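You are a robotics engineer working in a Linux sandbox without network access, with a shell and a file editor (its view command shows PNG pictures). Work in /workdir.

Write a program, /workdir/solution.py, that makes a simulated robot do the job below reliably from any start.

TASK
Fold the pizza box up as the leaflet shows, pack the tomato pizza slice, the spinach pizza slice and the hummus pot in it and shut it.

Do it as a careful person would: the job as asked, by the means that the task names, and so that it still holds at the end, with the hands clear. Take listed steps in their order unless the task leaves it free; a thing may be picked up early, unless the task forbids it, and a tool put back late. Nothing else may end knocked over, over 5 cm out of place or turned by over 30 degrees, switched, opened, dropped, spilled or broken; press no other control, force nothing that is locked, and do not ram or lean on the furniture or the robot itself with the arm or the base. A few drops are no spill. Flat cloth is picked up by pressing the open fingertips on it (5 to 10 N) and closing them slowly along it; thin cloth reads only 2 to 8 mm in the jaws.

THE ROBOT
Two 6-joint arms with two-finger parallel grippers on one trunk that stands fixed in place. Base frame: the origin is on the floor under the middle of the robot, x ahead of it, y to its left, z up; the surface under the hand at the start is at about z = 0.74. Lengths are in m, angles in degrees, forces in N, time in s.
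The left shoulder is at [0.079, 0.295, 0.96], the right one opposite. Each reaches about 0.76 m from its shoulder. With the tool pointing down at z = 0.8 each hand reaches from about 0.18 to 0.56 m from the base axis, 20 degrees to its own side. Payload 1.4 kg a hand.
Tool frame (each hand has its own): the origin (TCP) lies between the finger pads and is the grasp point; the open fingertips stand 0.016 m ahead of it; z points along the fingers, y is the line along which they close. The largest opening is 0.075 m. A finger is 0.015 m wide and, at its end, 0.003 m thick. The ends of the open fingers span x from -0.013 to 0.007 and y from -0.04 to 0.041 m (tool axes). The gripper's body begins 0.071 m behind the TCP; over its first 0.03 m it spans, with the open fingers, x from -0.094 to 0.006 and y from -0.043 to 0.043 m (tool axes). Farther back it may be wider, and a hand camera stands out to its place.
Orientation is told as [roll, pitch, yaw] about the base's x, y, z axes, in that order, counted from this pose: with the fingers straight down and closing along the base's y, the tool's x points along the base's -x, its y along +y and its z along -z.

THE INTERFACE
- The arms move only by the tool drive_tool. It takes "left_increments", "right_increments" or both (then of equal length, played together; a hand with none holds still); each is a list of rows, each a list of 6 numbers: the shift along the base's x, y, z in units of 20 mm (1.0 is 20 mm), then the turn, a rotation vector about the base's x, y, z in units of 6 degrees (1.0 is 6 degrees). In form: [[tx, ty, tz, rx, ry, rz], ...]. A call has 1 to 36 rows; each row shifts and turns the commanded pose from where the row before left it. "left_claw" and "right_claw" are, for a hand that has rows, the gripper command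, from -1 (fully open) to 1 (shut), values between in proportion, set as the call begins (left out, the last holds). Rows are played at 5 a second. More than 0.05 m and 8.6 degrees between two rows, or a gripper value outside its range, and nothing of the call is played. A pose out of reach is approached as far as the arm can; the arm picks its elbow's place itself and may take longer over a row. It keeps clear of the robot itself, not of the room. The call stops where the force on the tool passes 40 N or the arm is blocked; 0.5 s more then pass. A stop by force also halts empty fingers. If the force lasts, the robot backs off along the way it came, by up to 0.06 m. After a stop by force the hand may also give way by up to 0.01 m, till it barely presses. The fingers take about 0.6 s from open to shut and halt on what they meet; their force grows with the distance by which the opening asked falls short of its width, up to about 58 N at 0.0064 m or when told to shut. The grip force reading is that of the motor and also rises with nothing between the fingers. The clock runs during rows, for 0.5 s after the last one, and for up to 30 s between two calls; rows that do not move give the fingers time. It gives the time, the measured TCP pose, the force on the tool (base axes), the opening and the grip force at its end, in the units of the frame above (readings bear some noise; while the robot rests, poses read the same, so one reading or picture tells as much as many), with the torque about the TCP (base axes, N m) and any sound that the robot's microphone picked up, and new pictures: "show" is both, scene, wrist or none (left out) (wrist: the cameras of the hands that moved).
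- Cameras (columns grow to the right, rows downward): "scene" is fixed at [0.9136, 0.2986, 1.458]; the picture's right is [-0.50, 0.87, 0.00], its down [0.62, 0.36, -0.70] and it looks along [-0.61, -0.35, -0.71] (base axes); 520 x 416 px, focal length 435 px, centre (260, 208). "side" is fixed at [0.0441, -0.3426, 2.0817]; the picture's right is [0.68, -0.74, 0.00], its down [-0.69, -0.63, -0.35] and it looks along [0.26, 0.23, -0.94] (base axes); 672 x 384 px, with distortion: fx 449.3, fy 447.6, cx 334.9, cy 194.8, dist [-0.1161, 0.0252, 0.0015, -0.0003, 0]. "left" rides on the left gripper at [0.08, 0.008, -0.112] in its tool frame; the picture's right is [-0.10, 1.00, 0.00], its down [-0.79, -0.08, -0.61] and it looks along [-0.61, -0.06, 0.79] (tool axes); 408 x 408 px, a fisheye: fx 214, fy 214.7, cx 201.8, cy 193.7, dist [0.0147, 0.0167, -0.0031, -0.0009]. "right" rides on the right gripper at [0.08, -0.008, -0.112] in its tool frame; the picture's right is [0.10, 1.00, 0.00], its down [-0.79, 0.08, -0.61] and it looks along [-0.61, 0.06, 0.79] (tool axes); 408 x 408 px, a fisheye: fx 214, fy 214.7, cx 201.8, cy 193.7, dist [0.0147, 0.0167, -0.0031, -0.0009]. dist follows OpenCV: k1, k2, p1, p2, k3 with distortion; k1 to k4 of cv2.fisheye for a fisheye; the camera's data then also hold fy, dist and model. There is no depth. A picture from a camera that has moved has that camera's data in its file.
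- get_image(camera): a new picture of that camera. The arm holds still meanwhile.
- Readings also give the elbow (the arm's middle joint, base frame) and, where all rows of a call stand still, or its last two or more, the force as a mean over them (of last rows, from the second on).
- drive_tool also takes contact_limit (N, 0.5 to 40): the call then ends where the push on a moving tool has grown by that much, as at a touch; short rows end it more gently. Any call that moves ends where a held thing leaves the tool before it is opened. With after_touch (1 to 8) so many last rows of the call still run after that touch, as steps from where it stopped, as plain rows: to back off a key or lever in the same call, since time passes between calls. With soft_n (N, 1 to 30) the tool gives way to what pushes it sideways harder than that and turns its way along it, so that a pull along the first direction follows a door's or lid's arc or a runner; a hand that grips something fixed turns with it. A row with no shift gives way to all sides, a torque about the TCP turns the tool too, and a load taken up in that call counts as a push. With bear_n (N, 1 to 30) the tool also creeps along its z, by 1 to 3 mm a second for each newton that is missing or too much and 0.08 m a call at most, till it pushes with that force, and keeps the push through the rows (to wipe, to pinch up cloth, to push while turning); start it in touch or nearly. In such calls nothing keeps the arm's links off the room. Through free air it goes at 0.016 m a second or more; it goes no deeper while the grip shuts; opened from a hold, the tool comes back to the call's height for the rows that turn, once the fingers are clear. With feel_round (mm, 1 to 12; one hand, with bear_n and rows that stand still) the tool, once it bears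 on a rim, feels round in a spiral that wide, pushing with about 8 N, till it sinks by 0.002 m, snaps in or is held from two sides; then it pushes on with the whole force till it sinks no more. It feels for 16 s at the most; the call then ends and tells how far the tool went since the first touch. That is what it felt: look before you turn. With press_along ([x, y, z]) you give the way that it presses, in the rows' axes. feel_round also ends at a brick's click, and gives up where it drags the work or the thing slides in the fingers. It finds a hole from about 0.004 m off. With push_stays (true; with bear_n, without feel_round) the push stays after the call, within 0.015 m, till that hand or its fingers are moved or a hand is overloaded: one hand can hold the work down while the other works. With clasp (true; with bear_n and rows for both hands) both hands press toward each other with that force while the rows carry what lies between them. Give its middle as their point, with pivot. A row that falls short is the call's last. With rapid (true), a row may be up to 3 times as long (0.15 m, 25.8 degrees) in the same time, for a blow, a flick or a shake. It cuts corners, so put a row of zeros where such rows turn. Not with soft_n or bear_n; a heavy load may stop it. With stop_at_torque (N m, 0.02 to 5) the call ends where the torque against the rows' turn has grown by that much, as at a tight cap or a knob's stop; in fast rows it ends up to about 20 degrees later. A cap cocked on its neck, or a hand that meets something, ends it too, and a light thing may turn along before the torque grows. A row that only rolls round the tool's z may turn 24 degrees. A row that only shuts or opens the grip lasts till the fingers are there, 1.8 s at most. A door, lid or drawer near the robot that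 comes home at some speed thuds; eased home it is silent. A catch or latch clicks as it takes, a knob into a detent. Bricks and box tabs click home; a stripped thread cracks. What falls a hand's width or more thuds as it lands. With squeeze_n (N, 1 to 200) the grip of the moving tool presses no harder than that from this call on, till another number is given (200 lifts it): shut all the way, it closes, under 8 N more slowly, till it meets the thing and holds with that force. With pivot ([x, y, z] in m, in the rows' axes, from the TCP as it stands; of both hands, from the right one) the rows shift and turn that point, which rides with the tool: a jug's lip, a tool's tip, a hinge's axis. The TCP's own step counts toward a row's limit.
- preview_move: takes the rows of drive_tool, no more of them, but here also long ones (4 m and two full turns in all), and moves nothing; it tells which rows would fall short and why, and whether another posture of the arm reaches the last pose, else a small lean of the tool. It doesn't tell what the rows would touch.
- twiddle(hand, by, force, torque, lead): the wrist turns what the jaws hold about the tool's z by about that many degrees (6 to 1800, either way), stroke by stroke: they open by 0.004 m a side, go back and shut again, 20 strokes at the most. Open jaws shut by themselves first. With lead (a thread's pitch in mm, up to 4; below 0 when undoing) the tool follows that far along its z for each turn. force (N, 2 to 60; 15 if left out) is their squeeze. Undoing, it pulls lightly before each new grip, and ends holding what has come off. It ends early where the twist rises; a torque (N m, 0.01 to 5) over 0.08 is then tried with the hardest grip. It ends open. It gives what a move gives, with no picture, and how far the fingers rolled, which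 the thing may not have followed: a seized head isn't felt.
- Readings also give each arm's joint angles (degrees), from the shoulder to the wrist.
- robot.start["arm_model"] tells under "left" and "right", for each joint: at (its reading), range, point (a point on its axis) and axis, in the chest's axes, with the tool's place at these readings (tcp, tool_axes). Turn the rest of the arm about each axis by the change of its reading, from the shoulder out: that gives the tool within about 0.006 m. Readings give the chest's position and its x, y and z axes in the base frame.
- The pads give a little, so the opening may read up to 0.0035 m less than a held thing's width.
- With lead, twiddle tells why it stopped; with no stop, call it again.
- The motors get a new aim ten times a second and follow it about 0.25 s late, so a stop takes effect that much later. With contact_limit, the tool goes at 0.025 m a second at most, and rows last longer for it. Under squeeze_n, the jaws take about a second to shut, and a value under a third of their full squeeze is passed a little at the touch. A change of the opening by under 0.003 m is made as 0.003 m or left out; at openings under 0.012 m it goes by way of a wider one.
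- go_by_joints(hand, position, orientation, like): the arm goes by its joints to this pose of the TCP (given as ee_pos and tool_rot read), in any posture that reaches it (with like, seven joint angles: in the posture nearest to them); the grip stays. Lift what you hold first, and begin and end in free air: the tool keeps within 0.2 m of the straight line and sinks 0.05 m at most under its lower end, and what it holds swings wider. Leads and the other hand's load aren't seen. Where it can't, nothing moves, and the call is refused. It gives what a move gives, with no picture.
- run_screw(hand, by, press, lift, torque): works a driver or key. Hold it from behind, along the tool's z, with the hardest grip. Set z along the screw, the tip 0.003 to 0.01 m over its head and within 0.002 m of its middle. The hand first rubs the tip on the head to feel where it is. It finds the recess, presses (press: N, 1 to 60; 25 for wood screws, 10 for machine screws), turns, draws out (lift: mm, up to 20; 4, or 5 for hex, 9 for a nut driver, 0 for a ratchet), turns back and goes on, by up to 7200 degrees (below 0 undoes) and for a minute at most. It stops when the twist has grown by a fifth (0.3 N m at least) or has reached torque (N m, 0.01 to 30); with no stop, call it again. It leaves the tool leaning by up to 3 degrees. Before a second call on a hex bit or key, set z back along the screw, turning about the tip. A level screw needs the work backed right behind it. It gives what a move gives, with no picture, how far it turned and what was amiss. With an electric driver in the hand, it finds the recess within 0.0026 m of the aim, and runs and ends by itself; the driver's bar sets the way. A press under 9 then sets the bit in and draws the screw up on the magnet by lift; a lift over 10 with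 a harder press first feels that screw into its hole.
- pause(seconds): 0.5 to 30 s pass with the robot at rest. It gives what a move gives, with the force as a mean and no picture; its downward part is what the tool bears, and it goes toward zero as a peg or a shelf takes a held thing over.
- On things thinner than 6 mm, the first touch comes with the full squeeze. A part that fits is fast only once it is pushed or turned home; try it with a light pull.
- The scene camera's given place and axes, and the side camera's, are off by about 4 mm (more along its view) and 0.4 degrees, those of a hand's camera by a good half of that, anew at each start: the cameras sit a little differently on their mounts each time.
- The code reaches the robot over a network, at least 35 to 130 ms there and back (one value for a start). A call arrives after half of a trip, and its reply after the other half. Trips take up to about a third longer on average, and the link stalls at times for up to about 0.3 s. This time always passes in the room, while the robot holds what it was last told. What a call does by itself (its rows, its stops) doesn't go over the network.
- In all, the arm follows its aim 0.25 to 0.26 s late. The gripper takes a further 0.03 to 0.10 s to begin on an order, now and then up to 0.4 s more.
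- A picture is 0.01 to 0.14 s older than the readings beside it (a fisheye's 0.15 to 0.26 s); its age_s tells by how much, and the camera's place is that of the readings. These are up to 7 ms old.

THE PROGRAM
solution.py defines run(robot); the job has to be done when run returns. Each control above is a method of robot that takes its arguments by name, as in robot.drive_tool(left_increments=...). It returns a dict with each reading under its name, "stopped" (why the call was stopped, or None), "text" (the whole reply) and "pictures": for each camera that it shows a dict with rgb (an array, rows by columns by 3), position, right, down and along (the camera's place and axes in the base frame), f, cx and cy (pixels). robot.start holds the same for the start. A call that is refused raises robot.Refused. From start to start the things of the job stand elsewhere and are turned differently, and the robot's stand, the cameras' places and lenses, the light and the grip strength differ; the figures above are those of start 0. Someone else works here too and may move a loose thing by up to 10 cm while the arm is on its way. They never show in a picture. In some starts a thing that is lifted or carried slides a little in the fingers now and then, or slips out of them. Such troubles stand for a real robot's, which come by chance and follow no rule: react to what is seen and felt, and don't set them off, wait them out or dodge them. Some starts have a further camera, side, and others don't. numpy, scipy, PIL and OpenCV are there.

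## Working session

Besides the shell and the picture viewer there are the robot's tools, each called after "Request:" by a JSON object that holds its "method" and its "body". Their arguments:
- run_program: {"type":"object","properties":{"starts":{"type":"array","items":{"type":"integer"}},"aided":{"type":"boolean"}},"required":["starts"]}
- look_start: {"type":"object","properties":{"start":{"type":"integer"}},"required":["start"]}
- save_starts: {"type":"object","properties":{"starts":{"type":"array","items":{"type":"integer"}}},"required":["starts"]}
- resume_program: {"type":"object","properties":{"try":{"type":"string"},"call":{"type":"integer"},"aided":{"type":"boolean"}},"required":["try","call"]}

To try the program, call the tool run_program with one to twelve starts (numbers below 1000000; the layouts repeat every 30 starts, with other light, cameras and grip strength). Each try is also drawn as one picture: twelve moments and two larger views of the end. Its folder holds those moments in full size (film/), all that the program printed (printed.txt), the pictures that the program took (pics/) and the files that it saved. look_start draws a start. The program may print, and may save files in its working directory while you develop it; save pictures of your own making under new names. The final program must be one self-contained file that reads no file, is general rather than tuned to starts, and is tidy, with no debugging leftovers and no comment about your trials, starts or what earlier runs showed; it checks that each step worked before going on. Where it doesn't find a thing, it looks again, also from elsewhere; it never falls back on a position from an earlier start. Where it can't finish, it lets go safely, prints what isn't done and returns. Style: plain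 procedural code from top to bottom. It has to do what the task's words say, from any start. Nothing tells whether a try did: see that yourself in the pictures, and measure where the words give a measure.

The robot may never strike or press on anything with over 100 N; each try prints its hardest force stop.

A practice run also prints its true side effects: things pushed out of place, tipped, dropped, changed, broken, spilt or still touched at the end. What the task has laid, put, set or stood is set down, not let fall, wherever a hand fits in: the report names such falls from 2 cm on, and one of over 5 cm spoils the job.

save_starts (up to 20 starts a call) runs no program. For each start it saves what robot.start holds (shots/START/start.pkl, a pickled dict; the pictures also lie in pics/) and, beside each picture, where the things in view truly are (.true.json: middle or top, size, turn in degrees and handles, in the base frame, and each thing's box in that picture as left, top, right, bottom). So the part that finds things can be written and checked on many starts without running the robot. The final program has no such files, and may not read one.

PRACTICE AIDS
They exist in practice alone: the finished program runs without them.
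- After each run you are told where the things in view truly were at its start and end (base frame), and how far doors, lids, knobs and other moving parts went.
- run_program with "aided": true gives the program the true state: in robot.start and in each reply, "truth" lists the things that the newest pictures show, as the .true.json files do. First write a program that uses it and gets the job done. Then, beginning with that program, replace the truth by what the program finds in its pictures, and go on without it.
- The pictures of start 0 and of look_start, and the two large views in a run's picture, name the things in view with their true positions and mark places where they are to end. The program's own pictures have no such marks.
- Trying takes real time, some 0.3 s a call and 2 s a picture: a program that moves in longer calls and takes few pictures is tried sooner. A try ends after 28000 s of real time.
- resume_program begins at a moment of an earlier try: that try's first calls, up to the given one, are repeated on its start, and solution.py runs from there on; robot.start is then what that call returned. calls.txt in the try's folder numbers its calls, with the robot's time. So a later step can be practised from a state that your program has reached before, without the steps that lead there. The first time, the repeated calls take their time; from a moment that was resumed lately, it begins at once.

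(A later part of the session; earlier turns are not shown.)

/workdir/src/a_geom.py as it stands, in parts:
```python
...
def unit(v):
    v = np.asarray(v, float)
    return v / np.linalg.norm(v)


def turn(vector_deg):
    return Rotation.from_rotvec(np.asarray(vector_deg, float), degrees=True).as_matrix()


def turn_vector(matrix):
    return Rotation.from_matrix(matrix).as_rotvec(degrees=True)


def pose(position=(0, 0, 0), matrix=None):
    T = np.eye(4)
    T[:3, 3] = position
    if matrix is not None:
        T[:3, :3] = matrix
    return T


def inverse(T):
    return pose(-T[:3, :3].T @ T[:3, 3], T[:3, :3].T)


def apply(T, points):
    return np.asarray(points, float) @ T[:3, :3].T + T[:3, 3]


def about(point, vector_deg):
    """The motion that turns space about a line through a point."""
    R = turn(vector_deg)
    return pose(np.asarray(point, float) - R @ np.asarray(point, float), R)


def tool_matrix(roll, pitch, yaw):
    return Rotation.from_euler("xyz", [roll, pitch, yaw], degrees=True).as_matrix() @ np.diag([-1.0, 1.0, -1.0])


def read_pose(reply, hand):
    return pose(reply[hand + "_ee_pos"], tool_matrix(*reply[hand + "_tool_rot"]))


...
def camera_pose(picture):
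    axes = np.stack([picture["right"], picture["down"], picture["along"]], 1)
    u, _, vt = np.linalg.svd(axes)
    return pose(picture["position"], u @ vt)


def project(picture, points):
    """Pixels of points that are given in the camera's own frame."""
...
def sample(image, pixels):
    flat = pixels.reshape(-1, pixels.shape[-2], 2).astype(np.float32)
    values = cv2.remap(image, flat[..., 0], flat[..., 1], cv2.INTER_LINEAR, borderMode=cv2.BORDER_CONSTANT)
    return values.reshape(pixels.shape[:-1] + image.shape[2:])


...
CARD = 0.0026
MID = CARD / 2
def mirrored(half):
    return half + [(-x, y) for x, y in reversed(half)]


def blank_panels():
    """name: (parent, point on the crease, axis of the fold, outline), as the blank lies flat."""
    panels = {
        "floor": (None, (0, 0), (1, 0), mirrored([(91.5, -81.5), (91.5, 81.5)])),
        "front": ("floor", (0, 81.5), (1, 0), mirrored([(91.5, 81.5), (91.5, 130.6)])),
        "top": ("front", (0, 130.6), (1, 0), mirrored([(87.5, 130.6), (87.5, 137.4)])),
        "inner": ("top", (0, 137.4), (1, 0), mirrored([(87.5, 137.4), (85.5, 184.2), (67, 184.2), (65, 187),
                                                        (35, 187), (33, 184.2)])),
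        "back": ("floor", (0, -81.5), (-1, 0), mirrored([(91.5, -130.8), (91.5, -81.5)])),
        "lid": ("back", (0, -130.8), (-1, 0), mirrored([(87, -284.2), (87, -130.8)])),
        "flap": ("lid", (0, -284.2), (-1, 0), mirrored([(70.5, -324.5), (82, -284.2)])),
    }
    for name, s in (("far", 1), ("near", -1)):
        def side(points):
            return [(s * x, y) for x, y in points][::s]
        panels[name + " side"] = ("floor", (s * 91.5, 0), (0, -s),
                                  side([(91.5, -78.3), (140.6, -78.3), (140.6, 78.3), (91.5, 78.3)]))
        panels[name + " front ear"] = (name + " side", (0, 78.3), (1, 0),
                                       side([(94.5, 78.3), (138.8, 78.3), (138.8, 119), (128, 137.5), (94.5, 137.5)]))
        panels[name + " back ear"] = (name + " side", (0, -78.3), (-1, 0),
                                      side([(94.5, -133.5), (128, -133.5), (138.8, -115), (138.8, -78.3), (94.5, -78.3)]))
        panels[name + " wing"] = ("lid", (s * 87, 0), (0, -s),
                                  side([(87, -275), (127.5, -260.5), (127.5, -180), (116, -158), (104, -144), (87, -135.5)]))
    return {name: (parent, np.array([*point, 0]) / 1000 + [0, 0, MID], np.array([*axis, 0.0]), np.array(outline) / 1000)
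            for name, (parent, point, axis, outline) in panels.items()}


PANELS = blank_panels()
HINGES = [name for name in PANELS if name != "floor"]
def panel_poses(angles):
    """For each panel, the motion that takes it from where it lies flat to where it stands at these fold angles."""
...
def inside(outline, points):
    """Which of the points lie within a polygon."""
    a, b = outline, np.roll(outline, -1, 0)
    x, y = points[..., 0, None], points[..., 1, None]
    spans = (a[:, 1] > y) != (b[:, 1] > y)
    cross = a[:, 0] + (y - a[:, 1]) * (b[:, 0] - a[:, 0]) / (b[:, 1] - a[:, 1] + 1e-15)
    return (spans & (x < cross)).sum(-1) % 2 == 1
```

View /workdir/tmp/a.png

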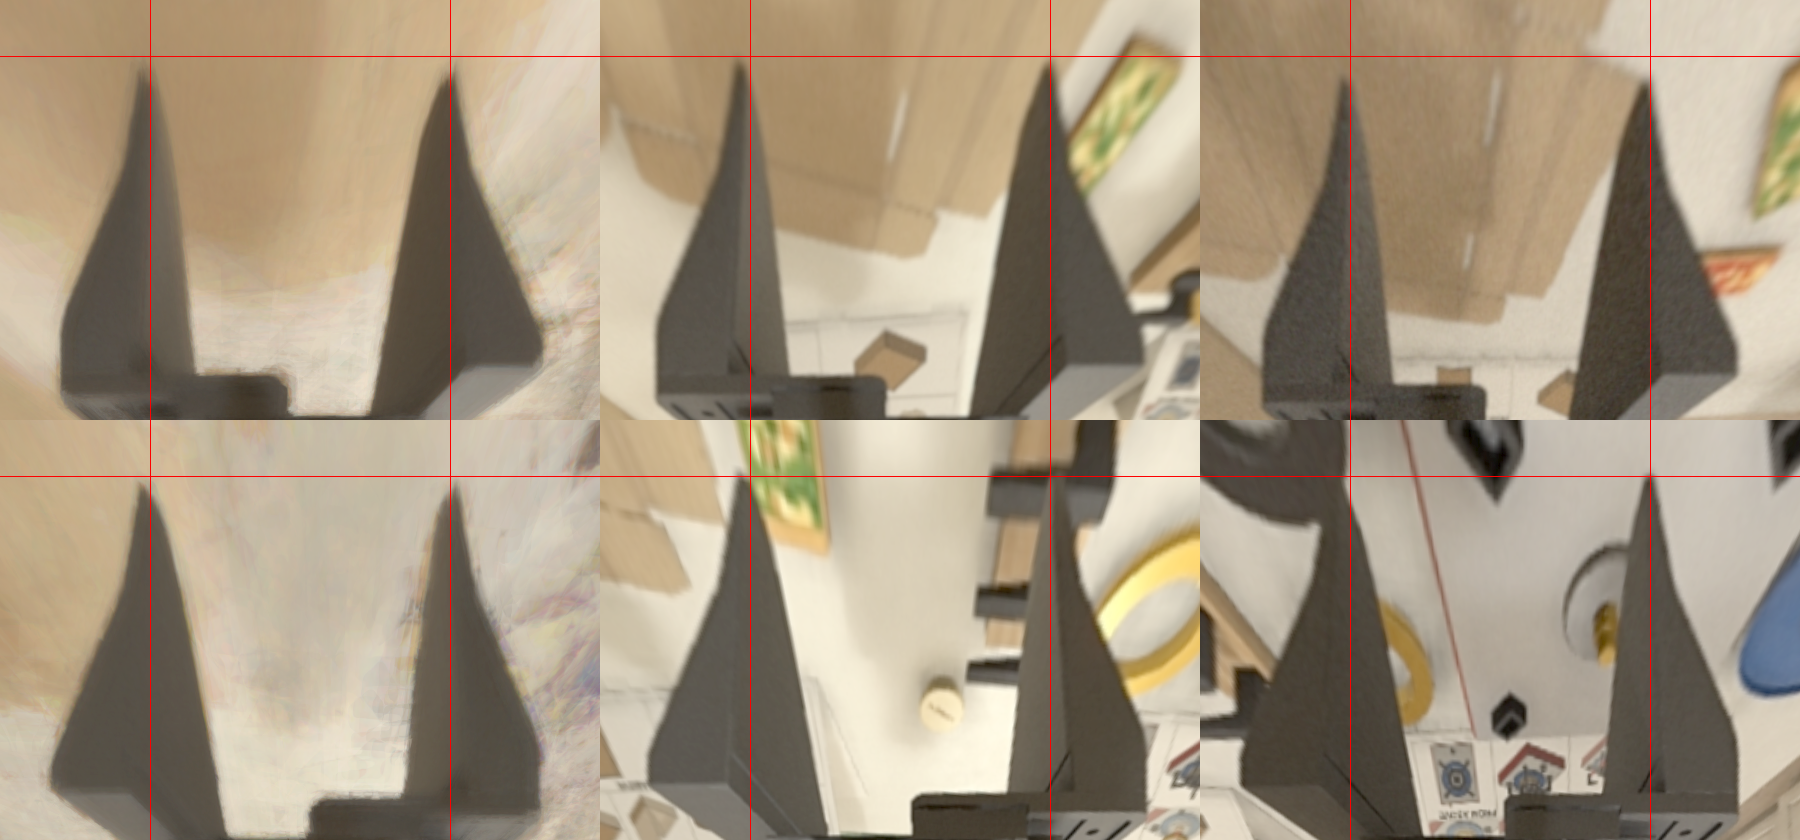

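```bash
cd /workdir; python3 - <<'EOF'
import re
s=open('src/a_geom.py').read()
s=s.replace("mirrored([(87.5, 130.6), (87.5, 137.4)])","mirrored([(88.2, 130.6), (88.2, 137.4)])")
s=s.replace("""mirrored([(87.5, 137.4), (85.5, 184.2), (67, 184.2), (65, 187),
                                                        (35, 187), (33, 184.2)])""","""mirrored([(88.2, 137.4), (86.2, 184.2), (67, 184.2), (65, 187),
                                                        (35, 187), (33, 184.2)])""")
s=s.replace("side([(87, -275), (127.5, -260.5), (127.5, -180), (116, -158), (104, -144), (87, -135.5)])","side([(87, -275.7), (127.6, -261), (127.6, -180), (116.3, -157.7), (104.3, -143.7), (87, -135)])")
open('src/a_geom.py','w').write(s)
EOF
cat > src/b_track.py <<'EOF'
from a_geom import *


# ---------------------------------------------------------------- fitting the box to pictures

def rim_samples(step=0.004):
    """Points along the cut edges of the blank: panel number, place, direction and outward normal."""
    rows = []
    for number, (_, _, _, outline) in enumerate(PANELS.values()):
        for a, b in zip(outline, np.roll(outline, -1, 0)):
            length = np.linalg.norm(b - a)
            along = (b - a) / length
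            out = np.array([along[1], -along[0]])
            count = int(length / step)
            for i in range(count if length > 0.008 else 0):
                point = a + (b - a) * (i + 0.5) / count
                if not any(inside(panel[3], point + out * 0.0005) for panel in PANELS.values()):
                    rows.append([number, *point, MID, *along, 0, *out, 0])
    rows = np.array(rows)
    return rows[:, 0].astype(int), rows[:, 1:4], rows[:, 4:7], rows[:, 7:10]


RIM_PANEL, RIM_POINT, RIM_ALONG, RIM_OUT = rim_samples()


def chain(name):
    return [] if name == "floor" else chain(PANELS[name][0]) + [name]


MOVED_BY = np.array([[hinge in chain(name) for hinge in HINGES] for name in PANELS])


def first_hit(poses, eye, points, skip):
    """For rays from the eye through the points: how far along they first meet a panel (1 is at the point)."""
    nearest = np.full(len(points), np.inf)
    for number, name in enumerate(PANELS):
        back = inverse(poses[name])
        start = apply(back, eye)
        ray = apply(back, points) - start
        face = CARD if start[2] > MID else 0.0
        t = (face - start[2]) / (ray[:, 2] + 1e-12)
        hit = (t > 0) & (skip != number) & inside(PANELS[name][3], start[:2] + t[:, None] * ray[:, :2])
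        nearest = np.where(hit, np.minimum(nearest, t), nearest)
    return nearest


def rim_in_space(box, angles, eye):
    """The rim points as seen from the eye: places on the silhouette, directions, normals, and the panels' poses."""
    poses = {name: box @ T for name, T in panel_poses(angles).items()}
    T = np.array(list(poses.values()))[RIM_PANEL]
    R = T[:, :3, :3]
    point = np.einsum("nij,nj->ni", R, RIM_POINT) + T[:, :3, 3]
    along, out = np.einsum("nij,nj->ni", R, RIM_ALONG), np.einsum("nij,nj->ni", R, RIM_OUT)
    sight = eye - point
    facing = np.sign((sight * R[:, :, 2]).sum(1))
    point = point - (np.sign((sight * out).sum(1)) * facing * MID)[:, None] * R[:, :, 2]
    return point, along, out, poses


def prepare(picture):
    """Brightness for finding edges, and a map of what is neither the robot's dark body nor outside the lens."""
    rgb = picture["rgb"].astype(np.float32)
    light = cv2.GaussianBlur(0.4 * rgb[..., 1] + 0.6 * rgb[..., 2], (0, 0), 0.6)
    soft = cv2.GaussianBlur(rgb, (0, 0), 1.0)
    dark = soft[..., 0] < 55
    return light, 1 - cv2.dilate(dark.astype(np.uint8), np.ones((5, 5), np.uint8)).astype(np.float32)


def find_rim(view, box, angles, reach):
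    """Look for the card's edge across each visible rim point. Gives the points' numbers, pixels and directions."""
    picture, eye, back = view["picture"], view["pose"][:3, 3], inverse(view["pose"])
    point, along, out, poses = rim_in_space(box, angles, eye)
    pixel = project(picture, apply(back, point))
    tangent = project(picture, apply(back, point + along * 1e-3)) - pixel
    outward = project(picture, apply(back, point + out * 1e-3)) - pixel
    normal = np.stack([tangent[:, 1], -tangent[:, 0]], 1) / (np.linalg.norm(tangent, axis=1)[:, None] + 1e-9)
    normal *= np.where((normal * outward).sum(1) < 0, -1, 1)[:, None]
    height, width = picture["rgb"].shape[:2]
    seen = (pixel > 3).all(1) & (pixel < [width - 4, height - 4]).all(1) & (apply(back, point)[:, 2] > 0.01)
    seen &= first_hit(poses, eye, point, RIM_PANEL) > 1 - 0.002 / np.linalg.norm(point - eye, axis=1)
    aside = np.cross(along, point - eye)
    aside *= (np.sign((aside * out).sum(1)) / (np.linalg.norm(aside, axis=1) + 1e-12))[:, None]
    clear = np.isinf(first_hit(poses, eye, point + aside * 0.002, RIM_PANEL))
    clear &= np.isinf(first_hit(poses, eye, point + aside * 0.005, RIM_PANEL))
    index = np.where(seen & clear)[0]
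    if len(index) == 0:
        return index, pixel[index], normal[index], 0
    steps = np.arange(-reach - 3, reach + 3.01, 0.5)
    line = pixel[index, None] + steps[None, :, None] * normal[index, None]
    light, free = sample(view["light"], line), sample(view["free"], line) > 0.9
    slope = ((light[:, 4:] - light[:, :-4]) / (np.median(light, 1)[:, None] + 20))[:, 2:-2]
    slope *= free[:, :-8] & free[:, 8:] & free[:, 4:-4]
    steps = steps[4:-4]
    j = np.clip(np.argmax(slope * np.exp(-0.3 * (steps / reach) ** 2), 1), 1, len(steps) - 2)
    i = np.arange(len(j))
    a, b, c = slope[i, j - 1], slope[i, j], slope[i, j + 1]
    shift = steps[j] + 0.5 * np.clip(0.5 * (a - c) / (a - 2 * b + c - 1e-9), -1, 1)
    good = (b > 0.1) & (a > 0) & (c > 0)
    found = pixel[index] + shift[:, None] * normal[index]
    return index[good], found[good], normal[index][good], int(free[:, free.shape[1] // 2].sum())


def fit_box(views, box, angles, box_spread, angle_spread, reaches=(16, 10, 6, 4, 3, 3)):
    """Adjust the box's pose, its fold angles and the cameras' poses till the card's edges match the pictures."""
    size = 6 + len(HINGES)
    prior = np.zeros((size + 6 * len(views),) * 2)
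    spreads = np.r_[box_spread, [angle_spread.get(name, 0.3) for name in HINGES]]
    prior[:size, :size] = np.diag(spreads ** -2.0)
    for k, view in enumerate(views):
        prior[size + 6 * k:size + 6 * k + 6, size + 6 * k:size + 6 * k + 6] = np.linalg.inv(view["covariance"])
    angles, moved = dict(angles), np.zeros(len(prior))
    for reach in reaches:
        matches = [find_rim(view, box, angles, reach) for view in views]
        scale = max(0.6, reach / 5)
        for _ in range(3):
            rows, errors = [], []
            for k, (view, (index, found, normal, _)) in enumerate(zip(views, matches)):
                back = inverse(view["pose"])
                point, _, _, poses = rim_in_space(box, angles, view["pose"][:3, 3])
                point = point[index]
                pixel = project(view["picture"], apply(back, point))
                slope = np.stack([((project(view["picture"], apply(back, point + d)) - pixel) * normal).sum(1) / 1e-4
                                  for d in np.eye(3) * 1e-4], 1)
                row = np.zeros((len(index), len(prior)))
                row[:, :3], row[:, 3:6] = slope, np.radians(np.cross(point - box[:3, 3], slope))
                for j, name in enumerate(HINGES):
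                    parent, crease, axis, _ = PANELS[name]
                    lever = np.cross(poses[parent][:3, :3] @ axis, point - apply(poses[parent], crease))
                    row[:, 6 + j] = np.radians((lever * slope).sum(1)) * MOVED_BY[RIM_PANEL[index], j]
                row[:, size + 6 * k:size + 6 * k + 3] = -slope
                row[:, size + 6 * k + 3:size + 6 * k + 6] = -np.radians(np.cross(point - view["centre"], slope))
                rows.append(row)
                errors.append(((pixel - found) * normal).sum(1))
            J, error = np.vstack(rows), np.concatenate(errors)
            weight = 0.25 / (scale ** 2 + error ** 2)
            information = J.T @ (J * weight[:, None]) + prior
            step = -np.linalg.solve(information, J.T @ (weight * error) + prior @ moved)
            moved += step
            box = pose(step[:3]) @ about(box[:3, 3], step[3:6]) @ box
            for j, name in enumerate(HINGES):
                angles[name] = angles.get(name, 0.0) + step[6 + j]
            for k, view in enumerate(views):
                d = step[size + 6 * k:size + 6 * k + 6]
                view["pose"] = pose(d[:3]) @ about(view["centre"], d[3:]) @ view["pose"]
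    for view, match, error in zip(views, matches, errors):
        view["matched"], view["expected"] = match[0][np.abs(error) < 1.0], match[3]
    return box, angles, np.sqrt(np.diag(np.linalg.inv(information)))
EOF
cat > src/c_arm.py <<'EOF'
from a_geom import *


# ---------------------------------------------------------------- the arms

HANDS = ("left", "right")
JOINTS = [0, 1, 3, 4, 5, 6]
STIFFNESS = np.array([80.0, 80, 80, 10, 10, 10])      # N m per radian
TIP = 0.016                                            # the fingertips stand this far ahead of the TCP
WIDEST = 0.075

world = {}                                             # the robot, its last reply and all that is known of the scene


def start_arms(robot):
    reply = robot.start
    world.update(robot=robot, reply=reply)
    for hand in HANDS:
        model = reply["arm_model"][hand]
        chest = pose(reply["chest position"], np.array(reply["chest axes"]).T)
        u, _, vt = np.linalg.svd(chest[:3, :3] @ np.array(model["tool_axes"]).T)
        world[hand] = {
            "points": apply(chest, np.array(model["point"])[JOINTS]),
            "axes": np.array([unit(chest[:3, :3] @ model["axis"][k]) for k in JOINTS]),
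            "at": np.array(model["at"])[JOINTS], "range": np.array(model["range"])[JOINTS],
            "tool": pose(apply(chest, model["tcp"]), u @ vt),
            "command": read_pose(reply, hand),
            "offset": np.zeros(6),                     # true joint angles less those read
            "usual offset": np.zeros(6),
            "lag": np.array([[0.3, 0.95, 0.6, 0.6, 0.65, 0.5], [-0.45, -1.35, -0.85, -0.45, -0.75, -0.65]]),
            "push": np.zeros(3),
        }


def forward(hand, joints):
    """The tool's pose at these joint angles, and its Jacobian."""
    arm = world[hand]
    T, points, axes = np.eye(4), [], []
    for point, axis, angle in zip(arm["points"], arm["axes"], joints - arm["at"]):
        points.append(apply(T, point))
        axes.append(T[:3, :3] @ axis)
        R = cv2.Rodrigues(axis * np.radians(angle))[0]
        T = T @ pose(point - R @ point, R)
    T = T @ arm["tool"]
    return T, np.hstack([np.cross(axes, T[:3, 3] - points), axes]).T


def pose_error(goal, T):
    return np.r_[goal[:3, 3] - T[:3, 3], cv2.Rodrigues(goal[:3, :3] @ T[:3, :3].T)[0].ravel()]


def solve(hand, goal, joints):
    """Joint angles for a tool pose, from a guess near by, and whether they meet it."""
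    for _ in range(25):
        T, J = forward(hand, joints)
        error = pose_error(goal, T)
        if np.abs(error).max() < 2e-5:
            return joints, True
        step = np.degrees(np.linalg.solve(J.T @ J + 1e-6 * np.eye(6), J.T @ error))
        joints = joints + step / max(1.0, np.abs(step).max() / 25)
    return joints, False


def read_joints(hand):
    reply = world["reply"]
    return solve(hand, read_pose(reply, hand), np.array(reply[hand + "_joint angles"])[JOINTS])[0]


def true_pose(hand):
    return forward(hand, read_joints(hand) + world[hand]["offset"])[0]


def tip_pose(point, matrix, finger=0, opening=0.0):
    """The tool's pose that has the fingertips (or one of them: -1 or 1 along the tool's y) at a point."""
    return pose(np.asarray(point, float) - matrix @ [0, finger * opening / 2, TIP], matrix)


def between(a, b, step, turn_step=4.0):
    """Poses from after a up to b, evenly spaced."""
    shift, spin = b[:3, 3] - a[:3, 3], turn_vector(b[:3, :3] @ a[:3, :3].T)
    count = int(max(1, np.ceil(np.linalg.norm(shift) / step), np.ceil(np.linalg.norm(spin) / turn_step)))
    return [pose(a[:3, 3] + shift * k / count, turn(spin * k / count) @ a[:3, :3]) for k in range(1, count + 1)]


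def command_rows(hand, path, pushes):
    """Commands that make the soft, rubbing joints follow a path of true poses and push with the given forces."""
    arm = world[hand]
    joints = [read_joints(hand) + arm["offset"]]
    for goal in path:
        joints.append(solve(hand, goal, joints[-1])[0])
    joints = np.array(joints)
    loads = [np.degrees(forward(hand, q)[1][:3].T @ push / STIFFNESS) for q, push in zip(joints, [arm["push"]] + pushes)]
    steps = np.diff(joints, axis=0)
    middle, half = arm["lag"].mean(0), (arm["lag"][0] - arm["lag"][1]) / 2
    commands, lead = [], np.zeros(6)
    for k, step in enumerate(steps):
        ahead = steps[k:k + 3].sum(0) if k + 1 < len(steps) else steps[max(0, k - 2):].sum(0)
        lead = np.where(np.abs(ahead) > 0.06, np.sign(ahead), lead * 0.7)
        if k == 0:
            commands.append(joints[0] + middle + half * lead * 0.8 + loads[0])
        commands.append(joints[k + 1] + middle + half * lead + loads[k + 1])
    return [forward(hand, q - arm["offset"])[0] for q in commands], joints


def play(commands, claws=None, **options):
    """Send lists of commanded poses, one for each hand that moves. Gives whether all was played as asked."""
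    rows = {}
    for hand, poses in commands.items():
        rows[hand], last = [], world[hand]["command"]
        for goal in poses:
            for T in between(last, goal, 0.045, 8.0):
                error = pose_error(T, last)
                rows[hand].append([*(error[:3] / 0.02), *(np.degrees(error[3:]) / 6)])
                last = T
        world[hand]["command"] = last
    count = max(len(r) for r in rows.values())
    for first in range(0, count, 36):
        call = dict(options)
        if first + 36 < count:
            call.pop("show", None)
        for hand, r in rows.items():
            call[hand + "_increments"] = (r + [[0.0] * 6] * (count - len(r)))[first:first + 36]
            if claws and hand in claws:
                call[hand + "_claw"] = float(1 - 2 * claws[hand] / WIDEST)
        reply = world["reply"] = world["robot"].drive_tool(**call)
        if reply["stopped"] or "out of reach" in reply["text"]:
            print("stopped:", reply["text"].split("\n")[-3:])
            for hand in rows:
                world[hand]["command"] = read_pose(reply, hand)
            return False
    return True


def follow(hand, path, push=None, opening=None, rest=1, learn=False, **options):
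    """Take the tool along true poses, one a row, while the push on the work goes over to the given force."""
    arm = world[hand]
    pushes = np.zeros(3) if push is None else np.asarray(push, float)
    if pushes.ndim == 1:
        pushes = [arm["push"] + (pushes - arm["push"]) * min(1, (k + 1) / min(len(path), 4)) for k in range(len(path))]
    commands, joints = command_rows(hand, path, list(pushes))
    arm["push"] = pushes[-1]
    done = play({hand: commands + commands[-1:] * rest}, None if opening is None else {hand: opening}, **options)
    if done and learn and len(joints) > 3:
        reached = read_joints(hand)
        lag = solve(hand, arm["command"], reached)[0] - reached
        last = joints[-1] - joints[-4]
        for j in np.where((np.abs(last) > 0.4) & (np.abs(last) < 5))[0]:
            way = int(last[j] < 0)
            arm["lag"][way, j] += 0.3 * np.clip(lag[j] - arm["lag"][way, j], -0.5, 0.5)
    return done


def eased(path):
    """The same path, with its last stretch taken more and more slowly."""
    if len(path) < 2:
        return path
    last = between(path[-2], path[-1], 1.0, 360)[-1]
    shift, spin = last[:3, 3] - path[-2][:3, 3], turn_vector(last[:3, :3] @ path[-2][:3, :3].T)
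    return path[:-1] + [pose(last[:3, 3] - shift * f, turn(-spin * f) @ last[:3, :3]) for f in (0.45, 0.15, 0.0)]


def move(hand, *goals, step=0.02, turn_step=5.0, **options):
    path, last = [], true_pose(hand)
    for goal in goals:
        path += between(last, goal, step, turn_step)
        last = goal
    return follow(hand, eased(path), learn=options.get("push") is None, **options)


def settle(hand, goal, within=0.0012, tries=3, **options):
    """Nudge the tool till it is at its goal."""
    for _ in range(tries):
        error = pose_error(goal, true_pose(hand))
        if np.linalg.norm(error[:3]) < within and np.linalg.norm(error[3:]) < 0.015:
            break
        follow(hand, between(true_pose(hand), goal, 0.002, 0.5), rest=0, **options)
EOF
cat > src/dev.py <<'EOF'
from a_geom import *
from b_track import *
from c_arm import *
import pickle, copy, os
np.set_printoptions(suppress=True,linewidth=200,precision=2)
TRUE={'pizza box right side':'near side','pizza box left side':'far side','pizza box right front ear':'near front ear','pizza box left front ear':'far front ear','pizza box right back ear':'near back ear','pizza box left back ear':'far back ear','pizza box front wall':'front','pizza box wall top':'top','pizza box inner wall':'inner','pizza box back wall':'back','pizza box lid':'lid','pizza box lid flap':'flap','pizza box right lid wing':'near wing','pizza box left lid wing':'far wing'}
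def take_truth(reply):
    for t in reply.get('truth',[]):
        if t['name'] in TRUE: world['true angles'][TRUE[t['name']]]=t['now']
        if t['name']=='pizza box': world['true box']=t
def short(a): return {k:round(float(v)) for k,v in a.items() if abs(v)>1.5}
LOG=[]
def dev_start(robot,state=None):
    if state:
        w=pickle.load(open(state,'rb')); world.update(w); world.update(robot=robot,reply=robot.start); return
    start_arms(robot); world['true angles']={}; take_truth(robot.start); b=world['true box']
    world['box']=pose([*b['centre'][:2],0.74],turn([0,0,b['yaw']-180])); world['angles']={}
    for h in HANDS: look(h,first=True)
def save(name):
    pickle.dump({k:v for k,v in world.items() if k not in('robot',)},open(name+'.pkl','wb')); print('saved',name,'at call',world['robot']._n)
def make_view(hand,picture,spread):
    arm=world[hand]; q=read_joints(hand); T,J=forward(hand,q+arm['offset'])
    mount=inverse(read_pose(world['reply'],hand))@camera_pose(picture)
    A=J*np.r_[[np.pi/180]*3,[1]*3][:,None]
    light,free=prepare(picture)
    return dict(picture=picture,pose=T@mount,mount=mount,centre=T[:3,3],light=light,free=free,covariance=A@np.diag((spread*np.array([.3,.5,.5,.8,.8,.8]))**2)@A.T+np.diag([1e-3]*3+[.1]*3)**2)
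def look(hand,first=False,tag=''):
    if not first: world['reply']=dict(world['reply'],**world['robot'].get_image(camera=hand))
    reply=world['reply']; take_truth(reply)
    v=make_view(hand,reply['pictures'][hand],3 if first else 1)
    b=world['true box']; B=pose([*b['centre'][:2],0.74],turn([0,0,b['yaw']-180]))
    ang=dict(world['true angles'])
    before=true_pose(hand)
    LOG.append(dict(hand=hand,reply=reply,view={k:copy.copy(x) for k,x in v.items() if k not in('light','free')},box=B,angles=dict(ang),tag=tag))
    B2,a2,sd=fit_box([v],B,ang,[.0005,.0005,.0002,.1,.1,.3],{},reaches=(25,16,10,6,4,3,3) if first else (10,6,4,3,3))
    T=v['pose']@inverse(v['mount']); q=read_joints(hand)
    if len(v['matched'])>40: world[hand]['offset']=solve(hand,T,q)[0]-q
    world['box']=B2; world['angles']=ang
    LOG[-1].update(pose=v['pose'],box2=B2)
    Tb=inverse(B2)@true_pose(hand); o=reply[hand+'_opening']
    print('look',tag,hand,len(v['matched']),'/',v['expected'],'corr',(pose_error(true_pose(hand),before)[:3]*1000).round(1),'tips',(apply(Tb,[[0,-o/2,TIP],[0,o/2,TIP]])*1000).round(1).tolist(),short(ang),b['centre'],b['yaw'],b['tilt'],'F',reply[hand+'_force'],'g',reply[hand+'_grasp_force'])
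def dump(): pickle.dump(LOG,open('log.pkl','wb'))
def mm(*a): return np.array(a,float)/1000
def inbox(point,rpy,finger=0,opening=0): return world['box']@tip_pose(np.array(point)/1000,tool_matrix(*rpy),finger,opening)
def RM(yaw,*turns):
    R=tool_matrix(0,0,yaw)
    for t in turns: R=turn(t)@R
    return R
def at(point,R,finger=0,opening=0): return world['box']@tip_pose(np.array(point)/1000,R,finger,opening/1000)
EOF
cat > solution.py <<'EOF'
import sys; sys.path.insert(0,'/workdir/src')
from dev import *
def run(robot):
    dev_start(robot)
    h='right'
    # near wall; yaw 90: tool +y points to -u (the near side)
    R=RM(90,[0,-3,0])
    G=lambda z: at([-148,0,z],R,1,70)
    move(h,G(60),opening=0.070); look(h)
    move(h,G(10),step=0.01); settle(h,G(10)); look(h); settle(h,G(10))
    save('s1')
    move(h,G(0),step=0.003,push=[0,0,0]); look(h)
    for f in (4,8,12):
        follow(h,[G(0)]*3,push=[0,0,-f],rest=3); print(f,world['reply'][h+'_mean force'],world['reply'][h+'_ee_pos'])
    look(h,tag='pressed')
    play({h:[world[h]['command']]*8},{h:0.0},squeeze_n=6); print(world['reply'][h+'_opening']); look(h,tag='closed')
    T0=true_pose(h); o=world['reply'][h+'_opening']; piv=apply(T0,[0,-o/2,TIP]); ax=world['box'][:3,1]
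    for a0 in (0,10,20):
        follow(h,[about(piv,ax*a)@T0 for a in np.arange(a0+2,a0+10.1,2)],push=[0,0,-8]); look(h,tag=f'roll {a0+10}')
    robot.get_image(camera='scene')
    dump()
EOF
```

```text
(no output)
```

Request:
{"method": "run_program", "body": {"starts": [0], "aided": true}}

```text
start 0: the program crashed; ended at 18 s after 13 calls; force stops 0; side effects: none; picture: runs/006_start0/film.png
truly, at the start (base frame, m): pizza box middle [0.342, -0.09, 0.741], turned 169.0 degrees; tomato pizza slice middle [0.26, 0.268, 0.748], turned 170.0 degrees; pizza box inside top [0.342, -0.092, 0.743], turned 169.0 degrees; spinach pizza slice middle [0.411, 0.136, 0.748], turned -100.0 degrees; hummus pot middle [0.58, 0.241, 0.75], turned 59.0 degrees; pan support middle [0.359, 0.294, 0.781], turned 90.0 degrees; pan support middle [0.403, 0.294, 0.781], turned 90.0 degrees; pan support middle [0.447, 0.294, 0.781], turned 90.0 degrees; pizza box right side middle [0.228, -0.068, 0.741], turned to 0.0 degrees (shut 90.0, open 0.0); drying block middle [0.425, 0.308, 0.752], turned -90.0 degrees; pizza box right front ear middle [0.249, 0.037, 0.741], turned to -0.0 degrees (shut 90.0, open 0.0); pan support middle [0.491, 0.294, 0.781], turned 90.0 degrees; pizza box right back ear middle [0.208, -0.172, 0.741], turned to 0.0 degrees (shut 90.0, open 0.0); pizza box front wall middle [0.363, 0.014, 0.741], turned to -0.0 degrees (shut 90.0, open 0.0); pizza box back wall middle [0.322, -0.195, 0.741], turned to -0.0 degrees (shut 90.0, open 0.0); pizza box wall top middle [0.368, 0.041, 0.741], turned to -0.0 degrees (shut 90.0, open 0.0)
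truly, at the end (base frame, m): pizza box middle [0.342, -0.09, 0.741], turned 169.0 degrees; tomato pizza slice middle [0.26, 0.268, 0.748], turned 170.0 degrees; pizza box inside top [0.342, -0.092, 0.743], turned 169.0 degrees; spinach pizza slice middle [0.411, 0.136, 0.748], turned -100.0 degrees; hummus pot middle [0.58, 0.241, 0.75], turned 59.0 degrees; pizza box right side middle [0.228, -0.068, 0.741], turned to 0.0 degrees (shut 90.0, open 0.0); pizza box right back ear middle [0.208, -0.172, 0.741], turned to 0.0 degrees (shut 90.0, open 0.0); pizza box right front ear middle [0.249, 0.037, 0.741], turned to -0.0 degrees (shut 90.0, open 0.0); pizza box back wall middle [0.322, -0.195, 0.741], turned to -0.0 degrees (shut 90.0, open 0.0); pizza box front wall middle [0.363, 0.014, 0.741], turned to -0.0 degrees (shut 90.0, open 0.0); pizza box wall top middle [0.368, 0.041, 0.741], turned to -0.0 degrees (shut 90.0, open 0.0); pizza box inner wall middle [0.373, 0.068, 0.741], turned to 0.0 degrees (shut 90.0, open 0.0); pan support middle [0.359, 0.294, 0.781], turned 90.0 degrees; pizza box right lid wing middle [0.198, -0.277, 0.741], turned to 0.0 degrees (shut 90.0, open 0.0); pan support middle [0.403, 0.294, 0.781], turned 90.0 degrees; pizza box left side middle [0.456, -0.113, 0.741], turned to 0.0 degrees (shut 90.0, open 0.0)
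truly, parts that move: pizza box right side turns from 90 (shut) to 0 (open) degrees: 0 at the start, 0 to 0 on the way, 0 at the end; pizza box right front ear turns from 90 (shut) to 0 (open) degrees: -0 at the start, -0 to -0 on the way, -0 at the end; pizza box right back ear turns from 90 (shut) to 0 (open) degrees: 0 at the start, 0 to 0 on the way, 0 at the end; pizza box front wall turns from 90 (shut) to 0 (open) degrees: -0 at the start, -0 to -0 on the way, -0 at the end; pizza box back wall turns from 90 (shut) to 0 (open) degrees: -0 at the start, -0 to -0 on the way, -0 at the end; pizza box wall top turns from 90 (shut) to 0 (open) degrees: -0 at the start, -0 to -0 on the way, -0 at the end; pizza box inner wall turns from 90 (shut) to 0 (open) degrees: 0 at the start, 0 to 0 on the way, 0 at the end; pizza box right lid wing turns from 90 (shut) to 0 (open) degrees: 0 at the start, 0 to 0 on the way, 0 at the end
look  left 231 / 235 corr [-0.9  0.   2.6] tips [[-69.3, 266.4, 220.5], [-84.7, 339.7, 219.2]] {} [0.342, -0.09, 0.741] 169.0 0 F [-0.1, 0.6, -1.0] g 0.0
look  right 325 / 363 corr [-3.2  4.6 -0.8] tips [[-78.9, -21.6, 224.6], [-97.5, 51.0, 227.1]] {} [0.342, -0.09, 0.741] 169.0 0 F [-0.7, -0.1, 0.0] g 0.1
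look  right 119 / 161 corr [ 1.7 -2.3 -1.5] tips [[-74.8, -2.5, 61.3], [-144.8, -1.7, 58.0]] {} [0.342, -0.09, 0.741] 169.0 0 F [0.9, 0.4, 2.7] g 0.1
look  right 78 / 103 corr [ 1.1 -0.6  0.2] tips [[-76.5, -2.4, 15.1], [-146.5, -2.9, 11.6]] {} [0.342, -0.09, 0.741] 169.0 0 F [0.7, 2.2, 0.5] g 0.1
saved s1 at call 11
look  right 74 / 106 corr [ 0.7 -1.2  0.4] tips [[-75.8, -1.1, 11.0], [-145.8, -0.9, 7.3]] {} [0.342, -0.09, 0.741] 169.0 0 F [0.1, -1.5, 3.4] g 0.0
stopped: ["right joints allow a turn about the tool's z of: [140.0, 0.0]", 'chest position: [-0.0001, -0.0001, 0.96]', 'chest axes: [[1.0, 0.0, 0.0], [0.0, 1.0, 0.0], [0.0, 0.0, 1.0]]']
Traceback (most recent call last):
  File "solution.py", line 14, in run
    follow(h,[G(0)]*3,push=[0,0,-f],rest=3); print(f,world['reply'][h+'_mean force'],world['reply'][h+'_ee_pos'])
                                                     ~~~~~~~~~~~~~~^^^^^^^^^^^^^^^^^
KeyError: 'right_mean force'
```

```bash
cd /workdir; python3 - <<'EOF'
s=open('src/c_arm.py').read()
s=s.replace('''print("stopped:", reply["text"].split("\\n")[-3:])''','''print("stopped:", reply["stopped"], [l for l in reply["text"].split("\\n") if "reach" in l])''')
s=s.replace("rows[hand].append([*(error[:3] / 0.02), *(np.degrees(error[3:]) / 6)])","rows[hand].append(np.r_[error[:3] / 0.02, np.degrees(error[3:]) / 6].round(5).tolist())")
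open('src/c_arm.py','w').write(s)
s=open('solution.py').read()
s=s.replace("world['reply'][h+'_mean force']","world['reply'].get(h+'_mean force')")
open('solution.py','w').write(s)
EOF
python3 -c "
import sys; sys.path.insert(0,'src')
from dev import *
w=pickle.load(open('runs/006_start0/s1.pkl','rb')); print(w['right']['lag'], w['reply']['right_joint angles'])"
```

```text
[[ 0.39  0.98  0.69  0.6   0.65  0.5 ]
 [-0.45 -1.35 -0.85 -0.6  -0.75 -0.67]] [58.5, 28.7, 0.0, 120.4, 30.3, 94.2, -17.5]
```

Request:
{"method": "run_program", "body": {"starts": [0], "aided": true}}

```text
start 0: the program ran to its end; ended at 32 s after 25 calls; force stops 0; side effects: pz box right side is still touched; picture: runs/007_start0/film.png
truly, at the start (base frame, m): pizza box middle [0.342, -0.09, 0.741], turned 169.0 degrees; tomato pizza slice middle [0.26, 0.268, 0.748], turned 170.0 degrees; pizza box inside top [0.342, -0.092, 0.743], turned 169.0 degrees; spinach pizza slice middle [0.411, 0.136, 0.748], turned -100.0 degrees; hummus pot middle [0.58, 0.241, 0.75], turned 59.0 degrees; pan support middle [0.359, 0.294, 0.781], turned 90.0 degrees; pan support middle [0.403, 0.294, 0.781], turned 90.0 degrees; pan support middle [0.447, 0.294, 0.781], turned 90.0 degrees; pizza box right side middle [0.228, -0.068, 0.741], turned to 0.0 degrees (shut 90.0, open 0.0); drying block middle [0.425, 0.308, 0.752], turned -90.0 degrees; pizza box right front ear middle [0.249, 0.037, 0.741], turned to -0.0 degrees (shut 90.0, open 0.0); pan support middle [0.491, 0.294, 0.781], turned 90.0 degrees; pizza box right back ear middle [0.208, -0.172, 0.741], turned to 0.0 degrees (shut 90.0, open 0.0); pizza box front wall middle [0.363, 0.014, 0.741], turned to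 -0.0 degrees (shut 90.0, open 0.0); pizza box back wall middle [0.322, -0.195, 0.741], turned to -0.0 degrees (shut 90.0, open 0.0); pizza box wall top middle [0.368, 0.041, 0.741], turned to -0.0 degrees (shut 90.0, open 0.0)
truly, at the end (base frame, m): pizza box middle [0.343, -0.091, 0.741], turned 169.0 degrees; tomato pizza slice middle [0.26, 0.268, 0.748], turned 170.0 degrees; pizza box inside top [0.343, -0.092, 0.743], turned 169.0 degrees; spinach pizza slice middle [0.411, 0.136, 0.748], turned -100.0 degrees; hummus pot middle [0.58, 0.241, 0.75], turned 59.0 degrees; pizza box right side middle [0.229, -0.068, 0.741], turned to -0.0 degrees (shut 90.0, open 0.0); pizza box right back ear middle [0.209, -0.172, 0.742], turned to 0.1 degrees (shut 90.0, open 0.0); pizza box right front ear middle [0.25, 0.037, 0.742], turned to 0.1 degrees (shut 90.0, open 0.0); pizza box back wall middle [0.322, -0.195, 0.741], turned to 0.0 degrees (shut 90.0, open 0.0); pizza box front wall middle [0.364, 0.013, 0.742], turned to 0.0 degrees (shut 90.0, open 0.0); pizza box wall top middle [0.369, 0.041, 0.742], turned to -0.0 degrees (shut 90.0, open 0.0); pizza box inner wall middle [0.374, 0.068, 0.742], turned to -0.0 degrees (shut 90.0, open 0.0); pan support middle [0.359, 0.294, 0.781], turned 90.0 degrees; pizza box right lid wing middle [0.198, -0.277, 0.741], turned to 0.0 degrees (shut 90.0, open 0.0); pan support middle [0.403, 0.294, 0.781], turned 90.0 degrees; pizza box left side middle [0.457, -0.113, 0.742], turned to -0.0 degrees (shut 90.0, open 0.0)
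truly, parts that move: pizza box right side turns from 90 (shut) to 0 (open) degrees: 0 at the start, 0 to 0 on the way, -0 at the end; pizza box right front ear turns from 90 (shut) to 0 (open) degrees: -0 at the start, -0 to 0.1 on the way, 0.1 at the end; pizza box right back ear turns from 90 (shut) to 0 (open) degrees: 0 at the start, 0 to 0.1 on the way, 0.1 at the end; pizza box front wall turns from 90 (shut) to 0 (open) degrees: -0 at the start, -0 to -0 on the way, 0 at the end; pizza box back wall turns from 90 (shut) to 0 (open) degrees: -0 at the start, -0 to -0 on the way, 0 at the end; pizza box wall top turns from 90 (shut) to 0 (open) degrees: -0 at the start, -0 to -0 on the way, -0 at the end; pizza box inner wall turns from 90 (shut) to 0 (open) degrees: 0 at the start, 0 to 0 on the way, -0 at the end; pizza box right lid wing turns from 90 (shut) to 0 (open) degrees: 0 at the start, 0 to 0 on the way, 0 at the end
look  left 231 / 235 corr [-0.9  0.   2.6] tips [[-69.3, 266.4, 220.5], [-84.7, 339.7, 219.2]] {} [0.342, -0.09, 0.741] 169.0 0 F [-0.1, 0.6, -1.0] g 0.0
look  right 325 / 363 corr [-3.2  4.6 -0.8] tips [[-78.9, -21.6, 224.6], [-97.5, 51.0, 227.1]] {} [0.342, -0.09, 0.741] 169.0 0 F [-0.7, -0.1, 0.0] g 0.1
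look  right 121 / 161 corr [ 1.6 -2.4 -1.4] tips [[-75.2, -2.5, 61.5], [-145.2, -2.0, 58.2]] {} [0.342, -0.09, 0.741] 169.0 0 F [0.9, 0.4, 2.6] g 0.1
stopped: None ["right hand out of reach, approached as far as the arm can: row 6 (row 6: the arm would meet the robot's body; short by 0.003 m and 0.0 degrees)"]
look  right 77 / 98 corr [ 2.  -1.1 -0.7] tips [[-76.0, -3.4, 10.5], [-146.0, -3.9, 6.6]] {} [0.342, -0.09, 0.741] 169.0 0 F [0.8, 1.1, -2.7] g 0.1
saved s1 at call 11
stopped: None ["right hand out of reach, approached as far as the arm can: row 1 (row 1: the arm would meet the robot's body; short by 0.014 m and 2.0 degrees)"]
look  right 76 / 107 corr [ 0.5 -0.5  1. ] tips [[-77.7, -2.8, 11.3], [-147.7, -3.4, 7.6]] {} [0.342, -0.09, 0.741] 169.0 0 F [1.2, 1.2, -0.6] g 0.0
stopped: None ["right hand out of reach, approached as far as the arm can: row 1 (row 1: the arm would meet the robot's body; short by 0.005 m and 1.0 degrees)"]
4 None [0.2289, -0.0711, 0.768]
stopped: None ["right hand out of reach, approached as far as the arm can: row 1 (row 1: the arm would meet the robot's body; short by 0.01 m and 1.0 degrees)"]
8 None [0.2289, -0.0711, 0.768]
stopped: None ["right hand out of reach, approached as far as the arm can: row 1 (row 1: the arm would meet the robot's body; short by 0.016 m and 2.0 degrees)"]
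12 None [0.2289, -0.071, 0.768]
look pressed right 77 / 102 corr [ 0.2 -0.8  0.6] tips [[-77.7, -3.4, 11.9], [-147.7, -4.0, 8.3]] {} [0.342, -0.09, 0.741] 169.0 0 F [-0.1, 0.4, -1.0] g 0.0
0.0
look closed right 56 / 89 corr [ 0.6 -0.5 -0.4] tips [[-112.0, -3.9, 9.8], [-112.0, -3.9, 9.8]] {} [0.342, -0.09, 0.741] 169.0 0 F [-0.1, -0.7, -0.7] g 0.1
look roll 10 right 64 / 75 corr [-1.2  1.4  1.1] tips [[-117.3, -1.0, 4.6], [-117.3, -1.0, 4.6]] {} [0.342, -0.09, 0.741] 169.0 0 F [-3.5, -3.6, 3.1] g 0.1
look roll 20 right 63 / 74 corr [-0.1  0.3 -0.3] tips [[-117.1, 0.1, 4.7], [-117.1, 0.1, 4.7]] {} [0.342, -0.091, 0.741] 169.0 0 F [-6.7, -2.6, 5.2] g 0.1
look roll 30 right 60 / 75 corr [ 0.3  0.6 -0.5] tips [[-116.9, 0.1, 4.6], [-116.9, 0.1, 4.6]] {} [0.343, -0.091, 0.741] 169.0 0 F [-7.3, -2.5, 5.4] g 0.0
```

```bash
cd /workdir; cat > solution.py <<'EOF'
import sys; sys.path.insert(0,'/workdir/src')
from dev import *
def run(robot):
    dev_start(robot)
    h='right'
    R=RM(90,[0,3,0])
    G=lambda z: at([148,0,z],R,-1,70)
    move(h,G(60),opening=0.070); look(h)
    move(h,G(10),step=0.01); settle(h,G(10)); look(h); settle(h,G(10))
    save('s1')
    move(h,G(0),step=0.003,push=[0,0,0]); look(h)
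    for f in (4,8,12):
        follow(h,[G(0)]*3,push=[0,0,-f],rest=3); print(f,world['reply'].get(h+'_mean force'),world['reply'][h+'_ee_pos'])
    look(h,tag='pressed')
    play({h:[world[h]['command']]*8},{h:0.0},squeeze_n=6); print(world['reply'][h+'_opening']); look(h,tag='closed')
    T0=true_pose(h); o=world['reply'][h+'_opening']; piv=apply(T0,[0,o/2,TIP]); ax=-world['box'][:3,1]
    for a0 in (0,10,20):
        follow(h,[about(piv,ax*a)@T0 for a in np.arange(a0+2,a0+10.1,2)],push=[0,0,-8]); look(h,tag=f'roll {a0+10}')
    robot.get_image(camera='scene')
    dump()
EOF
```

```text
(no output)
```

Request:
{"method": "run_program", "body": {"starts": [0], "aided": true}}

```text
start 0: the program ran to its end; ended at 35 s after 23 calls; force stops 0; side effects: pz box is still touched; picture: runs/008_start0/film.png
truly, at the start (base frame, m): pizza box middle [0.342, -0.09, 0.741], turned 169.0 degrees; tomato pizza slice middle [0.26, 0.268, 0.748], turned 170.0 degrees; pizza box inside top [0.342, -0.092, 0.743], turned 169.0 degrees; spinach pizza slice middle [0.411, 0.136, 0.748], turned -100.0 degrees; hummus pot middle [0.58, 0.241, 0.75], turned 59.0 degrees; pan support middle [0.359, 0.294, 0.781], turned 90.0 degrees; pan support middle [0.403, 0.294, 0.781], turned 90.0 degrees; pan support middle [0.447, 0.294, 0.781], turned 90.0 degrees; pizza box right side middle [0.228, -0.068, 0.741], turned to 0.0 degrees (shut 90.0, open 0.0); drying block middle [0.425, 0.308, 0.752], turned -90.0 degrees; pizza box right front ear middle [0.249, 0.037, 0.741], turned to -0.0 degrees (shut 90.0, open 0.0); pan support middle [0.491, 0.294, 0.781], turned 90.0 degrees; pizza box right back ear middle [0.208, -0.172, 0.741], turned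 to 0.0 degrees (shut 90.0, open 0.0); pizza box front wall middle [0.363, 0.014, 0.741], turned to -0.0 degrees (shut 90.0, open 0.0); pizza box back wall middle [0.322, -0.195, 0.741], turned to -0.0 degrees (shut 90.0, open 0.0); pizza box wall top middle [0.368, 0.041, 0.741], turned to -0.0 degrees (shut 90.0, open 0.0)
truly, at the end (base frame, m): pizza box middle [0.357, -0.092, 0.741], turned 167.0 degrees; tomato pizza slice middle [0.26, 0.268, 0.748], turned 170.0 degrees; pizza box inside top [0.356, -0.093, 0.743], turned 167.0 degrees; spinach pizza slice middle [0.411, 0.136, 0.748], turned -100.0 degrees; hummus pot middle [0.58, 0.241, 0.75], turned 59.0 degrees; pizza box left side middle [0.47, -0.117, 0.742], turned to 0.1 degrees (shut 90.0, open 0.0); pizza box left back ear middle [0.447, -0.22, 0.742], turned to 0.1 degrees (shut 90.0, open 0.0); pizza box left front ear middle [0.493, -0.012, 0.742], turned to 0.0 degrees (shut 90.0, open 0.0); pizza box back wall middle [0.333, -0.195, 0.742], turned to 0.1 degrees (shut 90.0, open 0.0); pizza box front wall middle [0.38, 0.012, 0.742], turned to 0.0 degrees (shut 90.0, open 0.0); pizza box wall top middle [0.386, 0.039, 0.742], turned to 0.0 degrees (shut 90.0, open 0.0); pizza box inner wall middle [0.392, 0.066, 0.742], turned to -0.0 degrees (shut 90.0, open 0.0); pizza box right side middle [0.243, -0.066, 0.742], turned to -0.0 degrees (shut 90.0, open 0.0); pan support middle [0.359, 0.294, 0.781], turned 90.0 degrees; pizza box left lid wing middle [0.414, -0.32, 0.742], turned to 0.0 degrees (shut 90.0, open 0.0); pan support middle [0.403, 0.294, 0.781], turned 90.0 degrees
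truly, parts that move: pizza box right side turns from 90 (shut) to 0 (open) degrees: 0 at the start, 0 to 0 on the way, -0 at the end; pizza box right front ear turns from 90 (shut) to 0 (open) degrees: -0 at the start, -0 to -0 on the way, -0 at the end; pizza box right back ear turns from 90 (shut) to 0 (open) degrees: 0 at the start, 0 to 0 on the way, 0 at the end; pizza box front wall turns from 90 (shut) to 0 (open) degrees: -0 at the start, -0 to 0.1 on the way, 0 at the end; pizza box back wall turns from 90 (shut) to 0 (open) degrees: -0 at the start, -0 to 0.1 on the way, 0.1 at the end; pizza box wall top turns from 90 (shut) to 0 (open) degrees: -0 at the start, -0 to -0 on the way, 0 at the end; pizza box left side turns from 90 (shut) to 0 (open) degrees: 0 at the start, 0 to 0.2 on the way, 0.1 at the end; pizza box left back ear turns from 90 (shut) to 0 (open) degrees: 0 at the start, 0 to 0.1 on the way, 0.1 at the end
look  left 231 / 235 corr [-0.9  0.   2.6] tips [[-69.3, 266.4, 220.5], [-84.7, 339.7, 219.2]] {} [0.342, -0.09, 0.741] 169.0 0 F [-0.1, 0.6, -1.0] g 0.0
look  right 325 / 363 corr [-3.2  4.6 -0.8] tips [[-78.9, -21.6, 224.6], [-97.5, 51.0, 227.1]] {} [0.342, -0.09, 0.741] 169.0 0 F [-0.7, -0.1, 0.0] g 0.1
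look  right 152 / 173 corr [ 0.5 -2.6  1.6] tips [[150.4, -2.0, 62.3], [80.4, -2.1, 66.1]] {} [0.342, -0.09, 0.741] 169.0 0 F [-10.1, -3.6, 0.1] g 0.1
look  right 113 / 130 corr [ 1.3 -2.2 -0.7] tips [[150.9, -3.2, 9.8], [80.9, -3.0, 13.2]] {} [0.342, -0.09, 0.741] 169.0 0 F [-3.4, -1.3, -1.5] g 0.1
saved s1 at call 9
look  right 96 / 115 corr [ 0.1 -1.   0.8] tips [[147.9, -1.3, 2.0], [78.1, -1.3, 5.8]] {} [0.342, -0.09, 0.741] 169.0 0 F [-1.5, -1.1, 3.5] g 0.0
4 [-9.1, -5.68, 6.04] [0.4521, -0.1131, 0.7595]
8 [3.11, 2.25, 9.25] [0.4526, -0.1148, 0.7591]
12 [2.96, 1.62, 12.41] [0.4514, -0.113, 0.7584]
look pressed right 96 / 115 corr [ 0.7 -1.9  0.9] tips [[148.1, -1.8, 1.5], [78.4, -1.5, 4.7]] {} [0.342, -0.09, 0.741] 169.0 0 F [3.2, 1.5, 13.5] g 0.1
0.0579
look closed right 87 / 104 corr [ 0.4 -0.4  0.2] tips [[139.5, -0.9, 1.9], [81.7, -1.1, 4.5]] {} [0.345, -0.091, 0.741] 169.0 0 F [3.8, 0.8, 12.2] g 5.2
look roll 10 right 78 / 86 corr [ 0.3 -0.  -0.3] tips [[126.2, -1.6, 10.5], [83.0, -1.8, 5.5]] {} [0.347, -0.091, 0.741] 169.0 0 F [5.0, 3.1, 5.1] g 0.1
look roll 20 right 94 / 97 corr [-0.8  1.4 -0.9] tips [[95.1, -0.8, 7.9], [82.9, -1.0, 4.7]] {} [0.353, -0.091, 0.741] 168.0 0 F [4.9, 3.4, 5.1] g 0.1
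look roll 30 right 105 / 108 corr [-0.2 -1.3 -1. ] tips [[83.4, -1.2, 4.4], [83.4, -1.2, 4.4]] {} [0.357, -0.092, 0.741] 167.0 0 F [4.5, 4.0, 1.7] g 44.5
```

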